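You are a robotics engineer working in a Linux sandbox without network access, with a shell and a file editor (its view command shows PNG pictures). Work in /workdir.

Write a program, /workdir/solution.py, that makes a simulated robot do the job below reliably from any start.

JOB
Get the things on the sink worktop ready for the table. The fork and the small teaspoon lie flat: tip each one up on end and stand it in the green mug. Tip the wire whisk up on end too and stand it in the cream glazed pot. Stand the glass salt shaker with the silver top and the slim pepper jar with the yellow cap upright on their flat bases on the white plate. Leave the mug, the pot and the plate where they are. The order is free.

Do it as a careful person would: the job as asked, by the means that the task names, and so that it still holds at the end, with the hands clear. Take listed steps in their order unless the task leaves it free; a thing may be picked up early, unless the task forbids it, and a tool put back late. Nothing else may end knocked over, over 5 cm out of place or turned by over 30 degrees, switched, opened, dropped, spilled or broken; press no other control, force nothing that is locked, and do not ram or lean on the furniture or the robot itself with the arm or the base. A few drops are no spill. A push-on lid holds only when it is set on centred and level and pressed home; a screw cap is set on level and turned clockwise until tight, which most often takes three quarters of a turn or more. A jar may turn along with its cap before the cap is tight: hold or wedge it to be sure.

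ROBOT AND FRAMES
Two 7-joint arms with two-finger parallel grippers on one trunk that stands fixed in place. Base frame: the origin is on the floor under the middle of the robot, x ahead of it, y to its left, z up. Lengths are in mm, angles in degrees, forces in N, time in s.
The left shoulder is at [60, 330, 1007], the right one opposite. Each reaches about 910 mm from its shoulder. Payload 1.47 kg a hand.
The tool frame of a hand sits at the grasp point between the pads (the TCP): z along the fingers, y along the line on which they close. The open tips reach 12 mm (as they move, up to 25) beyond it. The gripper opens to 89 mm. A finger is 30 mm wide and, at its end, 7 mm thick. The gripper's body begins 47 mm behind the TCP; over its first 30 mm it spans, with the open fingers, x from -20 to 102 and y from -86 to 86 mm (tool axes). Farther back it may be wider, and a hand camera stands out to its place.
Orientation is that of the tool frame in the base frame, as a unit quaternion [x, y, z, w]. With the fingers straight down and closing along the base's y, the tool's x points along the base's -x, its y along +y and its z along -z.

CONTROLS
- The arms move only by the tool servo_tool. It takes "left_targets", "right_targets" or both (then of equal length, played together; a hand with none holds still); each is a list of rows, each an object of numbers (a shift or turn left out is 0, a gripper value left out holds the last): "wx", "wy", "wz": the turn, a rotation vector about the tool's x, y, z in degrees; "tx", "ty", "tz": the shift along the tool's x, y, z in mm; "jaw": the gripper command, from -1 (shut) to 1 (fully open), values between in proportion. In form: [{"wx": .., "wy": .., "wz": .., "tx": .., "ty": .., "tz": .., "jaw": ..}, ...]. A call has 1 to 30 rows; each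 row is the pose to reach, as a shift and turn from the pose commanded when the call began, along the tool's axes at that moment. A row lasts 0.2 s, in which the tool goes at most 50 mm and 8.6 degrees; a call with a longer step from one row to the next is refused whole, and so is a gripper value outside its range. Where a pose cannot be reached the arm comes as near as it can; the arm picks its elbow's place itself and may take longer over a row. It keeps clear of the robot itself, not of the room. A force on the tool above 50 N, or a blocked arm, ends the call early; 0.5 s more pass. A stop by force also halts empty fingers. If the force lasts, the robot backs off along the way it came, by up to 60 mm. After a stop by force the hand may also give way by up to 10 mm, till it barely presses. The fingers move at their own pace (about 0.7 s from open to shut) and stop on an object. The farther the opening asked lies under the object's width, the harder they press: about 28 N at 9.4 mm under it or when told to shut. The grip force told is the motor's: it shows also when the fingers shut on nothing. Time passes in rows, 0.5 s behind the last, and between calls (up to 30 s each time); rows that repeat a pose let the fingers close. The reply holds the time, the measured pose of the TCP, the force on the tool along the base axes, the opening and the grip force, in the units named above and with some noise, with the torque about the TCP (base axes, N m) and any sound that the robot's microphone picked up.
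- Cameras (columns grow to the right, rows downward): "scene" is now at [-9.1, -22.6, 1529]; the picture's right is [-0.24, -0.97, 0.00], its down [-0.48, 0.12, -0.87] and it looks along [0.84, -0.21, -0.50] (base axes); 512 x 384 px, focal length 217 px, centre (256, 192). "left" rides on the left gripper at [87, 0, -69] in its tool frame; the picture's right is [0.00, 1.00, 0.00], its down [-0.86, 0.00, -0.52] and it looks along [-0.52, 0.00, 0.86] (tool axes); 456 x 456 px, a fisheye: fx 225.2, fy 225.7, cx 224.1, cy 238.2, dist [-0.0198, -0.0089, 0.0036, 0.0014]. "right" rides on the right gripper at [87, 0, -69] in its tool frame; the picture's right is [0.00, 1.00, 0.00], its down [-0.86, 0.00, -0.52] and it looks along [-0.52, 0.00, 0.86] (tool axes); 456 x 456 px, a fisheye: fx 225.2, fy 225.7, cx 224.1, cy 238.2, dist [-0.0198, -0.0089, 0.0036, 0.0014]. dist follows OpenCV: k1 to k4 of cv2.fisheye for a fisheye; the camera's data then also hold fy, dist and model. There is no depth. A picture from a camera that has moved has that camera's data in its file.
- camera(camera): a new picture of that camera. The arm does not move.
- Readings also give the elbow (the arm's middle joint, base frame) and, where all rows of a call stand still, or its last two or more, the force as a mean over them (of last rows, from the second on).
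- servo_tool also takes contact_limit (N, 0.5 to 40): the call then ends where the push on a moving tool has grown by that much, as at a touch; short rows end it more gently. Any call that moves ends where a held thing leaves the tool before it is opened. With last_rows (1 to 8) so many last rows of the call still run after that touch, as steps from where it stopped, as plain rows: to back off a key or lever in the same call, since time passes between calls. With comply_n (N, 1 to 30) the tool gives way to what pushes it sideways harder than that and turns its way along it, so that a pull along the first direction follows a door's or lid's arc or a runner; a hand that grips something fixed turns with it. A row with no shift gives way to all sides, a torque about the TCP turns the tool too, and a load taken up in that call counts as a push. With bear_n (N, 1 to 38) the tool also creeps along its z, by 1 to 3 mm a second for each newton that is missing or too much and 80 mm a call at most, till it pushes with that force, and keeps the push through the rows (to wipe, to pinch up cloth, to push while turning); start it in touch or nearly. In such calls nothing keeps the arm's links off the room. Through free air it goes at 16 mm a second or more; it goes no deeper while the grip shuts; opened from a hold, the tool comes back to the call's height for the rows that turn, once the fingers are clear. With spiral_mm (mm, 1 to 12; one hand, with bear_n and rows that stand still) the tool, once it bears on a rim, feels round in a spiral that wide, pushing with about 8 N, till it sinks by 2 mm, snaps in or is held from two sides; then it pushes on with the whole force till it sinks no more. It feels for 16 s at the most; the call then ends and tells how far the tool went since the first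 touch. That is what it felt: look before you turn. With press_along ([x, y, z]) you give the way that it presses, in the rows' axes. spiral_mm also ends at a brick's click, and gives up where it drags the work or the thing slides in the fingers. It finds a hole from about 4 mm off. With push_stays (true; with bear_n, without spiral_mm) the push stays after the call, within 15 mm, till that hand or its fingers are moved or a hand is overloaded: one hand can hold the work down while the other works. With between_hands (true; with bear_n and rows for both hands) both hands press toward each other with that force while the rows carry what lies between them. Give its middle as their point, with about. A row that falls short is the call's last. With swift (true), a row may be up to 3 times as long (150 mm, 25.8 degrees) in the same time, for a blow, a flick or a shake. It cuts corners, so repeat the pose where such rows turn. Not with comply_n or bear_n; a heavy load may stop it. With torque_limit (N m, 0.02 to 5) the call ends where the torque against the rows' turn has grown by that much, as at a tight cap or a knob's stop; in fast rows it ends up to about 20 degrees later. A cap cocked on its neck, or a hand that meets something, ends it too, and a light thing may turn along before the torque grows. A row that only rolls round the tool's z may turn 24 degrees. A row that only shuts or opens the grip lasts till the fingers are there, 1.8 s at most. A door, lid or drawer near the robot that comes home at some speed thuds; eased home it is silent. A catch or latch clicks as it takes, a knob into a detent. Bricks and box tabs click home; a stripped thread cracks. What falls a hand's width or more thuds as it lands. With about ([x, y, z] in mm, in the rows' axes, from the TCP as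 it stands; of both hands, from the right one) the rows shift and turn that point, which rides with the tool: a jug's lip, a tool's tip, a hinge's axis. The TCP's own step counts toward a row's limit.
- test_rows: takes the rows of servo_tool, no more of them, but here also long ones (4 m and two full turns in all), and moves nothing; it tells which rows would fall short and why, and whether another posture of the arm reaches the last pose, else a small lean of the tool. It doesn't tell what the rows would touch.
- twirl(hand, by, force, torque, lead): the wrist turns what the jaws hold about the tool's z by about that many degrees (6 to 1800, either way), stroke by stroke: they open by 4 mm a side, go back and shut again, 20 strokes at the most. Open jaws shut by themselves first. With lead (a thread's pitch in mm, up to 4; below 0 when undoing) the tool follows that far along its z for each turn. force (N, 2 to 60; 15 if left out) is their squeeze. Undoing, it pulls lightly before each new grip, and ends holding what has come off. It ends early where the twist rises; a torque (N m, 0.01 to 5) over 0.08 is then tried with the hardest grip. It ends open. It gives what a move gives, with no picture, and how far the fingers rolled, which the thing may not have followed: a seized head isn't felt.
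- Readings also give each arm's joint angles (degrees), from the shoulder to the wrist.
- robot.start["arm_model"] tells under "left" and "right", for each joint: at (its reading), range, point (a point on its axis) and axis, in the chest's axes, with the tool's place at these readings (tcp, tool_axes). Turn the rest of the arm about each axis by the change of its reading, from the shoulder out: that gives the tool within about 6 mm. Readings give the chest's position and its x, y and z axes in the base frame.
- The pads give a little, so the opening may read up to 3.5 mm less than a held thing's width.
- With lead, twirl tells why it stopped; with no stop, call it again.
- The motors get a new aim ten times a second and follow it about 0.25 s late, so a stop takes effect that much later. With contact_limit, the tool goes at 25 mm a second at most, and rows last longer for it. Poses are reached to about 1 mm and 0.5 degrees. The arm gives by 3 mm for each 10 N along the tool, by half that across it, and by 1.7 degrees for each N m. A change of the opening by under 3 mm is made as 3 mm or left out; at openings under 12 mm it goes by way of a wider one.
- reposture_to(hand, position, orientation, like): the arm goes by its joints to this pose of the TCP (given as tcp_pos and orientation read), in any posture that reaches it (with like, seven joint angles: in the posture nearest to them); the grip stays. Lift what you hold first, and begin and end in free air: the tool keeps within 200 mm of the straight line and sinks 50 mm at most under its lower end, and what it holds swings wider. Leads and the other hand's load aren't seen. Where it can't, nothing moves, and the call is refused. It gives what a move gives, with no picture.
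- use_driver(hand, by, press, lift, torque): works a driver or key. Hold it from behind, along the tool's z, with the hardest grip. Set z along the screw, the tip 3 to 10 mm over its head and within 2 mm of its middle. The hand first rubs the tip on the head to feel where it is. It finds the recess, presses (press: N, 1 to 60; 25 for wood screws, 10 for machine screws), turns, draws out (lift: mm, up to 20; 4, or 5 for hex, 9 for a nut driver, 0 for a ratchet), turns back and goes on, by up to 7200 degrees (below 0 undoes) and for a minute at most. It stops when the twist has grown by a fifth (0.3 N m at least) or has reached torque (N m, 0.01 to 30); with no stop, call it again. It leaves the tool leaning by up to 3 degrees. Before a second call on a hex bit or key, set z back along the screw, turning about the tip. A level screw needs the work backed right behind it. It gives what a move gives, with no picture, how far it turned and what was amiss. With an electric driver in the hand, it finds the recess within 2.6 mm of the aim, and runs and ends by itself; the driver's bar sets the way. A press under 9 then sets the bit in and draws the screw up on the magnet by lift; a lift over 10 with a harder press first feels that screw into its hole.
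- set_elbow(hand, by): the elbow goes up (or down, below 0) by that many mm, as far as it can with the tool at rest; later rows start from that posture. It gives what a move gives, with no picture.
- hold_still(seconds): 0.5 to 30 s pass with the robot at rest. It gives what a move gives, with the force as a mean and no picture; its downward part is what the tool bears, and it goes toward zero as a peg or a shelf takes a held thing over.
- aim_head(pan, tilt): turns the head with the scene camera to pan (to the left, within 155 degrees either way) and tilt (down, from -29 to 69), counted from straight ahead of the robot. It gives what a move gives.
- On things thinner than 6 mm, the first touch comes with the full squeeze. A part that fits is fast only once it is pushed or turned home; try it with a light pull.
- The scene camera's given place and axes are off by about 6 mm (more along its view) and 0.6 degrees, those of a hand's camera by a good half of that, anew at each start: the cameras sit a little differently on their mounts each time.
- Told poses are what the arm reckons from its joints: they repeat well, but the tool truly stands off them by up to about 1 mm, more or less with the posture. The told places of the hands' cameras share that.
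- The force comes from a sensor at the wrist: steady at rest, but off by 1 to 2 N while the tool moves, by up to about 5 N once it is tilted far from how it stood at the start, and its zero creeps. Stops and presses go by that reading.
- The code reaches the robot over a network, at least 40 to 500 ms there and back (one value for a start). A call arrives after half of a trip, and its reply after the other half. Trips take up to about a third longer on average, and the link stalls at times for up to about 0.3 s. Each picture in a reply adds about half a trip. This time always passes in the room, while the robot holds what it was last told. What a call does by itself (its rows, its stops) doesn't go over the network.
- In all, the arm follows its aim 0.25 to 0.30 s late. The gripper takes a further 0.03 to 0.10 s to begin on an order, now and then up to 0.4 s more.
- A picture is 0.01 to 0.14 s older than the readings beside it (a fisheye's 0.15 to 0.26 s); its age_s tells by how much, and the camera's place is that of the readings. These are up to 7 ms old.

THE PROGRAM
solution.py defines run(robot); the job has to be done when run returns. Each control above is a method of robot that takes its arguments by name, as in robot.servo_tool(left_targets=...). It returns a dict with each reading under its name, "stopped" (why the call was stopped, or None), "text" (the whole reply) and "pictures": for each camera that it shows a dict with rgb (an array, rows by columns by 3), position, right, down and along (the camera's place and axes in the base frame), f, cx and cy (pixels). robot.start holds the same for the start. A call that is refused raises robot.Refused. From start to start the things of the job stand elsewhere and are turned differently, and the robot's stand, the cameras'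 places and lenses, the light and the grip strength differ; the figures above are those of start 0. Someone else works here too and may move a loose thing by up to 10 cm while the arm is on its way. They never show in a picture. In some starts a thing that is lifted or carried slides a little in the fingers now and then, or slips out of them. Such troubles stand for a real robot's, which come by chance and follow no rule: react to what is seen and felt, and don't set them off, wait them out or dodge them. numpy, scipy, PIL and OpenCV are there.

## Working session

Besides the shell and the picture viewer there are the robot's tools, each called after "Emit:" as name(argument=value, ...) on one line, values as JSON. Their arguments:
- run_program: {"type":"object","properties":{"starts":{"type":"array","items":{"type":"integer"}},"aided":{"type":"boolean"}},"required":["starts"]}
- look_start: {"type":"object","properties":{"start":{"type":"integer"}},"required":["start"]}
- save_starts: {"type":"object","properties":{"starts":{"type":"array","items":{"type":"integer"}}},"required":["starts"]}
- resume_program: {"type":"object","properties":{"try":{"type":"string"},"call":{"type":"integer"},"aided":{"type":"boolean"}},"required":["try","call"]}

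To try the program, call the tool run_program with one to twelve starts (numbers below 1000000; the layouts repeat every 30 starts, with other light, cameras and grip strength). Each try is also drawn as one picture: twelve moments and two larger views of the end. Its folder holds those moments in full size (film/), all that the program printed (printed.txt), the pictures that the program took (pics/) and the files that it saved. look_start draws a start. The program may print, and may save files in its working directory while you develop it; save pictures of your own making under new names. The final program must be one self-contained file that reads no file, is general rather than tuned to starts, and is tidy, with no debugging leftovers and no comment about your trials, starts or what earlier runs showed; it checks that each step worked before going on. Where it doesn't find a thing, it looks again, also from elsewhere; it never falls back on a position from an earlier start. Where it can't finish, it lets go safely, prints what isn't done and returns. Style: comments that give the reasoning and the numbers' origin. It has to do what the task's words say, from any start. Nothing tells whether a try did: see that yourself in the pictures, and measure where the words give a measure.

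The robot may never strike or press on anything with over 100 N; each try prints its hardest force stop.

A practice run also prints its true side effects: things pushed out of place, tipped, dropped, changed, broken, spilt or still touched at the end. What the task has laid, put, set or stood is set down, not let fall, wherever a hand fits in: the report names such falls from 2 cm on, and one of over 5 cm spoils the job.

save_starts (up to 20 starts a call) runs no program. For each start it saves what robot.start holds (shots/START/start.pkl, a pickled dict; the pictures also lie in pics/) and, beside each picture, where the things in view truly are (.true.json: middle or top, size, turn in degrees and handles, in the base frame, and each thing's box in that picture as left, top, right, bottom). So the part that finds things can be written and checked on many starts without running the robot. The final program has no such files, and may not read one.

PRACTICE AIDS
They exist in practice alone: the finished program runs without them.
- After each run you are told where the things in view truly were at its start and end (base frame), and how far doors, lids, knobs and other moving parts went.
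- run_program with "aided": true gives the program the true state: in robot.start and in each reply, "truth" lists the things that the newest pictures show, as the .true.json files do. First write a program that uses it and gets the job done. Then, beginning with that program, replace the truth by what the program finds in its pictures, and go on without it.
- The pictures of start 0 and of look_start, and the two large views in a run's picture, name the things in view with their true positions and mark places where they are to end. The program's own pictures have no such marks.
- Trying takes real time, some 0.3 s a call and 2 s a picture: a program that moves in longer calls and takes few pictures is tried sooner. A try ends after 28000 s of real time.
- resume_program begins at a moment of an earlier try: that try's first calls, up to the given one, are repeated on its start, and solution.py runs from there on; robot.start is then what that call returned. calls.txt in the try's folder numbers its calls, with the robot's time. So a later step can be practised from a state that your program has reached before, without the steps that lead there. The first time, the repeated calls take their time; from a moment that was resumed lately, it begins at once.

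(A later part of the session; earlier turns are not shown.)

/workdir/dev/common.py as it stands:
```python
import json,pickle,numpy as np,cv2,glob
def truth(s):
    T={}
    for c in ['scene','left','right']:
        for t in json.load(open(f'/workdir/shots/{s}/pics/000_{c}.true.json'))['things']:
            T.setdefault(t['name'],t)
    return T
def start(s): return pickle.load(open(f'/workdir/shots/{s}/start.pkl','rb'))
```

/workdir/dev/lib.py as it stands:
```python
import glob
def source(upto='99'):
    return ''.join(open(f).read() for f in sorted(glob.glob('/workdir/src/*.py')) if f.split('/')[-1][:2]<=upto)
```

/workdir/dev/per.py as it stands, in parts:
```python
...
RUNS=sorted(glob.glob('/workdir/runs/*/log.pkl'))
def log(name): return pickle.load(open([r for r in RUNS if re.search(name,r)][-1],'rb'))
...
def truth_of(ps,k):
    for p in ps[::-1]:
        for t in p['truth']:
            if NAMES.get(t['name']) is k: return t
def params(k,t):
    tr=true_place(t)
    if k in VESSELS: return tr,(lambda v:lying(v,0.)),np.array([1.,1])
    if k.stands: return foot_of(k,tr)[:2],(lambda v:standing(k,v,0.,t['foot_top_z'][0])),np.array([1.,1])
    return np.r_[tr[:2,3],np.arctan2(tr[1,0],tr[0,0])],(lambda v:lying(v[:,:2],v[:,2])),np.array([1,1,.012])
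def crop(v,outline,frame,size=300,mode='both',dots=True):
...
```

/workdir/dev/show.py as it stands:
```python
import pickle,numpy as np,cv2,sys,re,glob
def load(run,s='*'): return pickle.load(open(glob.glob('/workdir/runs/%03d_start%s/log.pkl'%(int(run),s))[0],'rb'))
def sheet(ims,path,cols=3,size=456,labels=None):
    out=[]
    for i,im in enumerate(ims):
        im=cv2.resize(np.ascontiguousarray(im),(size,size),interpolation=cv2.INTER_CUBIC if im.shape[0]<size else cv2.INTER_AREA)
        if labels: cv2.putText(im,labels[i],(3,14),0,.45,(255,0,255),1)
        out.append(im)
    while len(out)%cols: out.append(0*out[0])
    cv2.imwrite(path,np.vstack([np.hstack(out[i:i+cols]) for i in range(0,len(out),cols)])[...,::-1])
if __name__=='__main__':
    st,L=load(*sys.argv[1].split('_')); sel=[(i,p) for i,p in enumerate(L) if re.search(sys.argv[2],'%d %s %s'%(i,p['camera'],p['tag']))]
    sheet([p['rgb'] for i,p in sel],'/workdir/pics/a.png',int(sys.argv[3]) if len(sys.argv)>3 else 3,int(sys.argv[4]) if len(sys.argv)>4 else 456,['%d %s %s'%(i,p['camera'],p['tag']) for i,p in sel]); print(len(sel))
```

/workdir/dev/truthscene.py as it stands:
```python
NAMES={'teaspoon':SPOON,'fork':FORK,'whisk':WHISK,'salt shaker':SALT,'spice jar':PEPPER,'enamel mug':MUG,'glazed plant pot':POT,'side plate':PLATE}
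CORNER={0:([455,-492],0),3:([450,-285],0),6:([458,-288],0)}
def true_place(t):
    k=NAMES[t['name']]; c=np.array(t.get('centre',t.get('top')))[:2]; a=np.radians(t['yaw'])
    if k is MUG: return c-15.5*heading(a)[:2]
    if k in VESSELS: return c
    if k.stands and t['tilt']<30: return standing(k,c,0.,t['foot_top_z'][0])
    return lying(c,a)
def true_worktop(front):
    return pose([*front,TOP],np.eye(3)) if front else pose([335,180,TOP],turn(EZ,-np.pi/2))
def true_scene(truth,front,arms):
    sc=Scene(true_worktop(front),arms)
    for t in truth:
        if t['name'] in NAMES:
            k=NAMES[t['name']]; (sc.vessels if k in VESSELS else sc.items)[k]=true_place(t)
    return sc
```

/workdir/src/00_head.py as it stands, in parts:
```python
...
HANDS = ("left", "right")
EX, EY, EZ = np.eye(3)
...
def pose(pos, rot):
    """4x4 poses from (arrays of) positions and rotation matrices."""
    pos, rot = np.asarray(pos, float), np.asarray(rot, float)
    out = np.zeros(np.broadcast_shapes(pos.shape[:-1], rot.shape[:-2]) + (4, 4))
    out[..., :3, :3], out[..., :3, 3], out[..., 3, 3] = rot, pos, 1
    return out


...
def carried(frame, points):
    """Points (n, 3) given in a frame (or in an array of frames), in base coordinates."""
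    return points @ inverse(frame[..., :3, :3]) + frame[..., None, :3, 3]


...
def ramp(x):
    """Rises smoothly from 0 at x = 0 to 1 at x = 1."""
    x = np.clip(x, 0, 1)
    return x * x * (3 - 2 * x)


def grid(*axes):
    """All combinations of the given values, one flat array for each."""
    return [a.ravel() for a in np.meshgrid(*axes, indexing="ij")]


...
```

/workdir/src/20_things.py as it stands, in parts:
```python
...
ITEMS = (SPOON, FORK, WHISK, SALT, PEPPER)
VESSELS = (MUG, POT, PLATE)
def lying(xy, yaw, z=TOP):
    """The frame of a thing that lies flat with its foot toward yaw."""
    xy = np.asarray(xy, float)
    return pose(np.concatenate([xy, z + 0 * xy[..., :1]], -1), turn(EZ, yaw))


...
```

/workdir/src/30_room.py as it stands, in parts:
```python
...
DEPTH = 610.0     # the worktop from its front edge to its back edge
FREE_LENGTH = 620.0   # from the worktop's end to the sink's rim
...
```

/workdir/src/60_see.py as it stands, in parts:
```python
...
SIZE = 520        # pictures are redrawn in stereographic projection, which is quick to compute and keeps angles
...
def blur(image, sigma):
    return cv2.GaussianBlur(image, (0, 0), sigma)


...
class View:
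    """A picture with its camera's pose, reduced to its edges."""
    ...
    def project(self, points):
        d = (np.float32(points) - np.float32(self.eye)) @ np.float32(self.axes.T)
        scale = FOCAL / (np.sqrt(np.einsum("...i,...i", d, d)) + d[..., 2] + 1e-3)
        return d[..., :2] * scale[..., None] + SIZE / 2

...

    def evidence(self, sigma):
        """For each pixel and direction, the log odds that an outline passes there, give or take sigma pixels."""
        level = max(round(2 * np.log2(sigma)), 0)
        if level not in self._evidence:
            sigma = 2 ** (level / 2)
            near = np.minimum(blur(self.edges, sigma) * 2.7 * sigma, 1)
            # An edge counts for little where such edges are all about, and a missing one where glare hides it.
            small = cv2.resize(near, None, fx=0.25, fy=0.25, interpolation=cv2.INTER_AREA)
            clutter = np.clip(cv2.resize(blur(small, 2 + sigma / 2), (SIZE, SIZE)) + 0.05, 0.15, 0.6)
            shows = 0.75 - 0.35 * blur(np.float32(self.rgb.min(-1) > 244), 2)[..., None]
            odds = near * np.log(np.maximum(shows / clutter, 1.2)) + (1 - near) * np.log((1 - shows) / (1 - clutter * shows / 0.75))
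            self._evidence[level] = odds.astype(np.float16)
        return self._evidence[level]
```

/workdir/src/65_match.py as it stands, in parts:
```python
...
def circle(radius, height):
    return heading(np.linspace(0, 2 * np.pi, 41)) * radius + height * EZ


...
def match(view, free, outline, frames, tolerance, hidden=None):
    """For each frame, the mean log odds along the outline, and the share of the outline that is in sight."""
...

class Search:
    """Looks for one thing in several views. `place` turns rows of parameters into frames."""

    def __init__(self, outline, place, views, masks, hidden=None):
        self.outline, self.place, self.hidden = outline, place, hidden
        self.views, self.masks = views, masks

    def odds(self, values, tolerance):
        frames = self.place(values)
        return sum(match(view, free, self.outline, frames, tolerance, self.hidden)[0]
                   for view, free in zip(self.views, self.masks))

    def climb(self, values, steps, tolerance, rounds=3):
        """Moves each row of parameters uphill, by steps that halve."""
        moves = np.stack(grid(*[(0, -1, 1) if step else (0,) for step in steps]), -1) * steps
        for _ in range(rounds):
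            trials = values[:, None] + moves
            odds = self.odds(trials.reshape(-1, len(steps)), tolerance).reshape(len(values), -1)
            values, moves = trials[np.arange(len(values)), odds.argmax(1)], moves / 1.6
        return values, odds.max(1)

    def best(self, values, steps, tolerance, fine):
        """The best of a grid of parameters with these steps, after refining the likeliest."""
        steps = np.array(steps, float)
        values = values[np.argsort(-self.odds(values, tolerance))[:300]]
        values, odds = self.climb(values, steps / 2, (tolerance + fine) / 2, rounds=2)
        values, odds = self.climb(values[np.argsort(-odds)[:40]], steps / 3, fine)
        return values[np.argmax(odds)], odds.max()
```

View /workdir/pics/a.png

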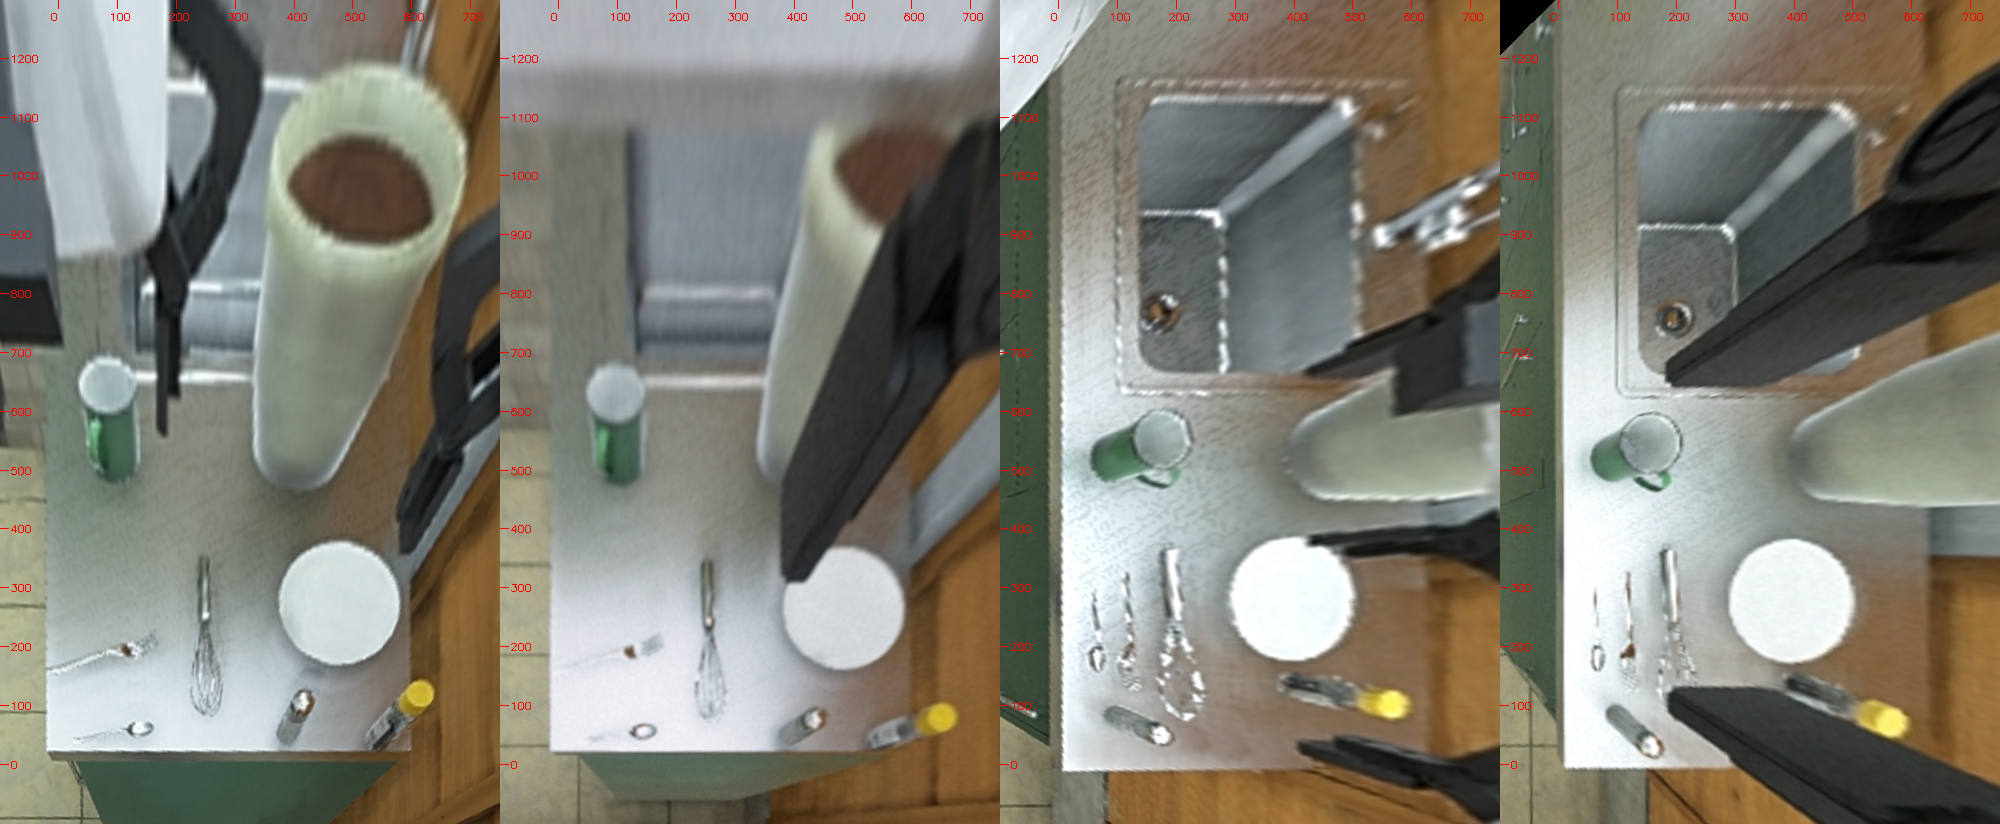

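```bash
cd /workdir; python3 - <<'EOF'
s=open('src/60_see.py').read()
i=s.index('    def evidence(self, sigma):')
s=s[:i]+'''    def sample(self, image, points):
        """An image's values where points appear; 0 where they are out of sight."""
        column, row = np.moveaxis(np.clip(self.project(points) + 0.5, 0, SIZE - 1).astype(np.int32), -1, 0)
        return image[row, column] * self.free[row, column]

    @cached_property
    def yellow(self):
        """The fence's brown has far less green in it than the jar's cap, and the floor far more blue."""
        red, green, blue = np.moveaxis(blur(self.rgb, 1.0) + 8, -1, 0)
        return ramp((green / red - 0.68) / 0.12) * ramp(((green - blue) / green - 0.33) / 0.17)

    def evidence(self, sigma):
        """For each pixel and direction, what speaks for an outline passing there, give or take sigma pixels."""
        level = max(round(2 * np.log2(sigma)), 0)
        if level not in self._evidence:
            sigma = 2 ** (level / 2)
            near = np.minimum(blur(self.edges, sigma) * PAR['gain'] * sigma, 1)
            # An edge counts for little where such edges are all about, and a missing one where glare hides it.
            small = cv2.resize(near, None, fx=0.25, fy=0.25, interpolation=cv2.INTER_AREA)
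            clutter = cv2.resize(blur(small, PAR['blur'] + sigma), (SIZE, SIZE))
            glare = blur(np.float32(self.rgb.min(-1) > 244), 2)[..., None]
            self._evidence[level] = np.float16(near * (1 - PAR['alpha'] * clutter) - PAR['lam'] * (1 - PAR['glare'] * glare))
        return self._evidence[level]


PAR = dict(gain=3.0, blur=3, alpha=1.0, lam=0.3, glare=0.7)
'''
open('src/60_see.py','w').write(s)
s=open('src/65_match.py').read()
i=s.index('class Search:')
s=s[:i]+'''def climb(score, values, steps, rounds):
    """Moves each row of parameters uphill, by ever smaller steps."""
    moves = np.stack(grid(*[(0, -1, 1)] * len(steps)), -1) * steps
    for _ in range(rounds):
        trials = values[:, None] + moves
        scores = score(trials.reshape(-1, len(steps))).reshape(len(values), -1)
        values, moves = trials[np.arange(len(values)), scores.argmax(1)], moves / 1.6
    return values, scores.max(1)


def search(score, values, steps, coarse, fine):
    """The best parameters and their score, from a grid with these steps; score takes parameters and a tolerance."""
    steps = np.array(steps, float)
    values = values[np.argsort(-score(values, coarse))[:200]]
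    values, scores = climb(lambda v: score(v, (coarse + fine) / 2), values, steps / 2, 2)
    values, scores = climb(lambda v: score(v, fine), values[np.argsort(-scores)[:30]], steps / 3, 3)
    return values[np.argmax(scores)], scores.max()
'''
open('src/65_match.py','w').write(s)
EOF
cat > src/70_find.py <<'EOF'


# --------------------------------------------------------------------------- finding things

def find_worktop(views, near=None):
    """The worktop's frame, from its three free edges: the steel is paler than all that lies beyond them."""
    along, across = np.arange(20, 1100, 40.0), np.arange(15, DEPTH, 20.0)
    edge = np.vstack([np.c_[0 * along, along], np.c_[0 * along + DEPTH, along], np.c_[across, 0 * across]])
    inward = np.repeat([EX, -EX, EY], [len(along), len(along), len(across)], 0)
    edge = np.c_[edge, 0 * edge[:, 0]] - [DEPTH / 2, FREE_LENGTH / 2, 0]
    pale = [np.log(blur(view.rgb, 0.7).min(-1).clip(0) + 20) for view in views]

    def score(values, tolerance):
        frames, total = np.float32(lying(values[:, :2], values[:, 2])), 0
        for view, image in zip(views, pale):
            inner, outer = (view.sample(image, carried(frames, np.float32(edge + side * tolerance * inward))) for side in (1, -1))
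            total = total + (np.tanh((inner - outer) / 0.4) * (inner * outer > 0)).mean(-1)
        return total

    if near is None:    # the robot stands about square to it, with the middle of the free part in reach
        yaws = np.radians(np.add.outer([0, 90, 180, 270], [-3, 0, 3])).ravel()
        values = np.stack(grid(np.arange(450, 950, 20.0), np.arange(-450, 450, 20.0), yaws), -1)
    else:
        middle = carried(near, np.array([[DEPTH / 2, FREE_LENGTH / 2, 0]]))[0]
        values = np.array([[middle[0], middle[1], np.arctan2(near[1, 0], near[0, 0])]])
    best, quality = search(score, values, (20, 20, 0.05), 20, 7)
    return lying(best[:2], best[2]) @ pose([-DEPTH / 2, -FREE_LENGTH / 2, 0], np.eye(3)), quality / len(views)
EOF
cd dev; cat > t_top.py <<'EOF'
from per import *
from common import start
def start_views(st):
    return [View(st['pictures']['scene'])]+[View(st['pictures'][h],pose(st[h+'_tcp_pos'],Rotation.from_quat(st[h+'_orientation']).as_matrix())) for h in HANDS]
if __name__=='__main__':
  ims=[];lab=[]
  for s in range(30):
    st=start(s); vs=start_views(st); t=time.time(); W,q=find_worktop(vs)
    print(s,W[:2,3],'%.1f'%np.degrees(np.arctan2(W[1,0],W[0,0])),'%.2f %.1fs'%(q,time.time()-t))
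    v=vs[1]; im=np.clip(v.rgb,0,255).astype('u1')
    P=np.vstack([np.c_[np.zeros(30),np.linspace(0,1100,30)],np.c_[np.full(30,610),np.linspace(0,1100,30)],np.c_[np.linspace(0,610,20),np.zeros(20)],np.c_[np.linspace(0,610,20),np.full(20,630)]])
    for u in v.project(carried(W,np.c_[P,0*P[:,0]])): cv2.circle(im,tuple(u.round().astype(int).tolist()),2,(255,0,0),-1)
    ims.append(im[60:420,80:440]); lab.append(str(s))
  sheet(ims,'/workdir/pics/a.png',6,320,lab)
EOF
python3 t_top.py
```

```text
0 [ 459.97 -488.74] -0.3 0.45 0.7s
1 [360.67 176.84] -90.4 0.40 0.7s
2 [362.71 186.17] -90.5 0.47 0.7s
3 [ 456.95 -293.69] 0.3 0.47 0.7s
4 [357.48 196.55] -90.1 0.46 0.8s
5 [358.33 182.2 ] -90.4 0.44 0.8s
6 [ 457.49 -294.57] 0.1 0.52 0.8s
7 [364.9  189.49] -90.8 0.39 0.7s
8 [348.58 186.72] -88.9 0.33 0.7s
9 [356.91 192.33] -90.0 0.45 0.7s
10 [356.35 183.12] -89.9 0.47 0.7s
11 [361.8  191.91] -90.9 0.48 0.7s
12 [360.36 186.21] -90.3 0.46 0.7s
13 [362.17 183.07] -89.7 0.41 0.6s
14 [357.51 183.78] -90.3 0.49 0.6s
15 [303.4  183.05] -89.7 0.45 0.6s
16 [359.99 181.58] -90.4 0.43 0.7s
17 [358.03 186.38] -90.3 0.45 0.6s
18 [309.29 188.24] -89.9 0.48 0.6s
19 [352.9 185.1] -90.1 0.45 0.6s
20 [353.95 185.48] -88.8 0.47 0.6s
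21 [353.92 187.2 ] -89.1 0.48 0.6s
22 [358.65 178.75] -90.0 0.47 0.6s
23 [356.05 187.01] -90.4 0.44 0.6s
24 [305.9  183.69] -89.2 0.42 0.6s
25 [357.15 181.38] -89.7 0.48 0.6s
26 [353.43 181.76] -89.9 0.45 0.6s
27 [354.83 184.82] -89.9 0.46 0.7s
28 [358.92 179.72] -89.7 0.40 0.6s
29 [304.58 184.86] -89.7 0.46 0.7s
```

View /workdir/pics/a.png

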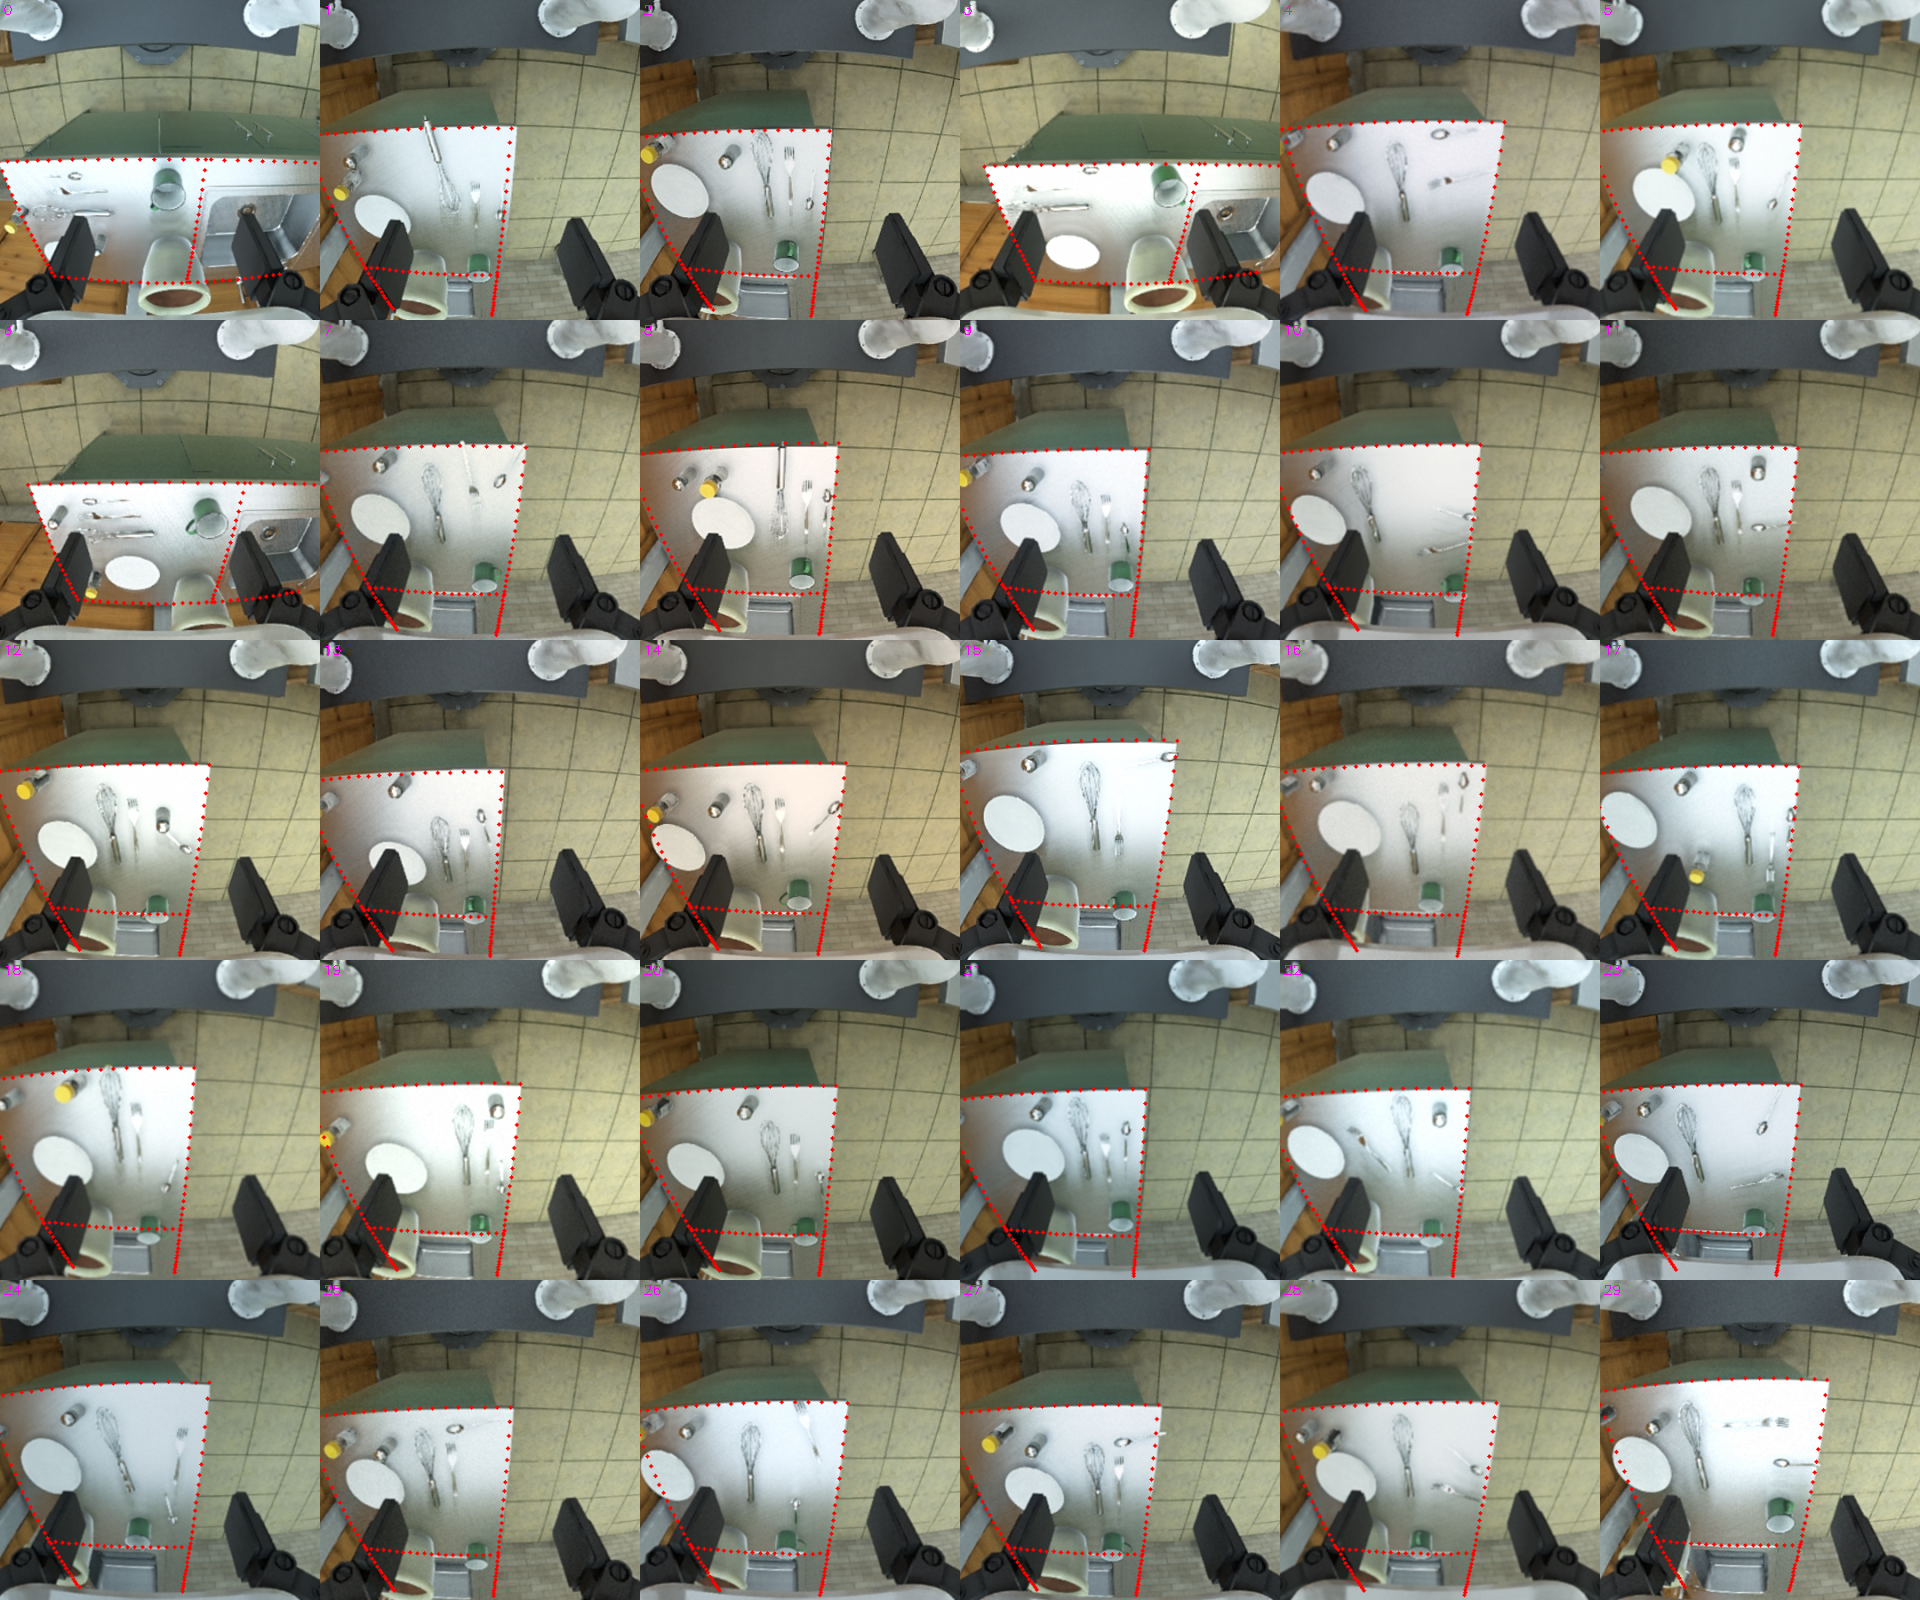

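```bash
cd /workdir/dev; python3 - <<'EOF'
from show import *
ims=[];lab=[]
for s in (108,96):
    st,L=load(18,s)
    for i,p in enumerate(L):
        if re.match('parked|survey',p['tag']) or (p['tag']=='end' and p['camera']!='right'): ims.append(p['rgb']); lab.append('%d %d %s'%(s,i,p['tag']))
sheet(ims[:16],'/workdir/pics/a.png',4,440,lab[:16])
EOF
```

```text
(no output)
```

View /workdir/pics/a.png

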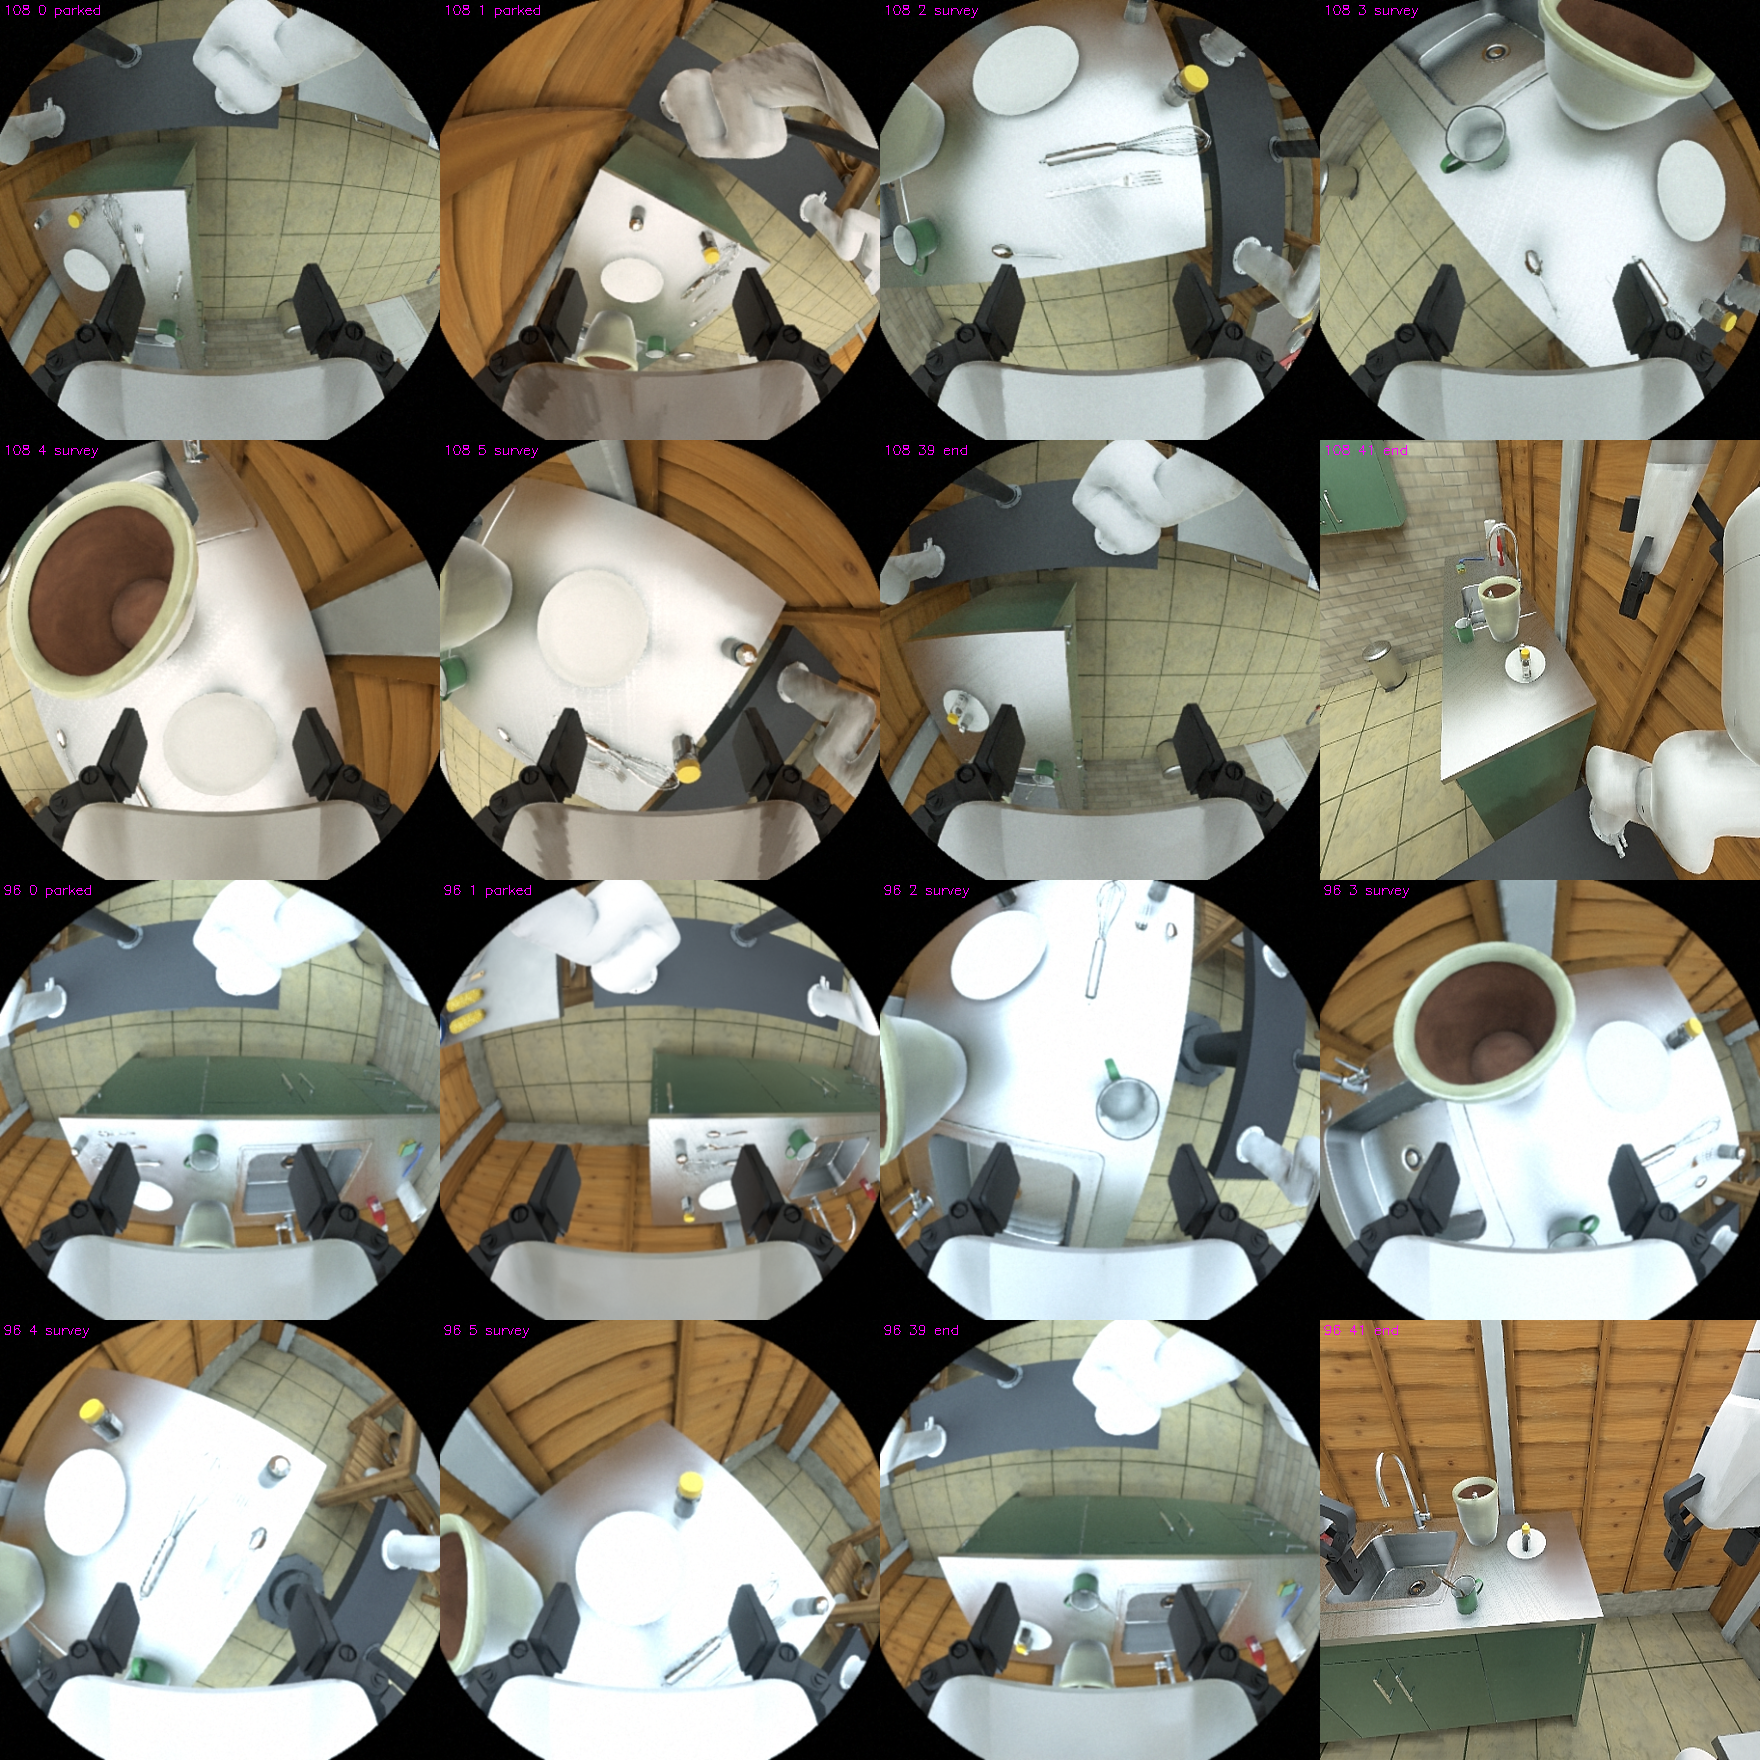

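```bash
cd /workdir/dev; cat > t_crop.py <<'EOF'
from per import *
K={k.name.split()[0]:k for k in ITEMS+VESSELS}
ims=[];lab=[]
for name in sys.argv[3].split(','):
  k=K[name]
  for r in RUNS:
    if not re.search(sys.argv[1],r): continue
    st,L=pickle.load(open(r,'rb'))
    for i,p in enumerate(L):
        t=truth_of([p],k)
        if t is None or not re.search(sys.argv[2].replace('X',k.name),p['tag']) or (k in ITEMS and t['tilt']>20): continue
        v=view(p); val,place,st_=params(k,t)
        best,o=climb(lambda x:match(v,v.free,OUTLINES[k],place(x),2.)[0],val[None],st_*3,4)
        seen=match(v,v.free,OUTLINES[k],place(best),2.)[1][0]
        if seen<.7: continue
        ims+=crop(v,OUTLINES[k],place(best)[0]); lab+=['%s %d d%.0f'%(r.split('start')[-1][:-8],i,np.linalg.norm(v.eye-t.get('centre',t.get('top')))),'%.2f %s'%(o[0],(best[0]-val)[:2].round())]
cols=int(sys.argv[4]) if len(sys.argv)>4 else 8
n=min(len(ims)//2,cols*cols*3//8); sel=np.linspace(0,len(ims)//2-1,n).astype(int); sel=np.c_[2*sel,2*sel+1].ravel()
sheet([ims[i] for i in sel],'/workdir/pics/a.png',cols,1920//cols,[lab[i] for i in sel])
EOF
python3 t_crop.py '018' 'survey|check|end' pot 6
```

```text
(no output)
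```

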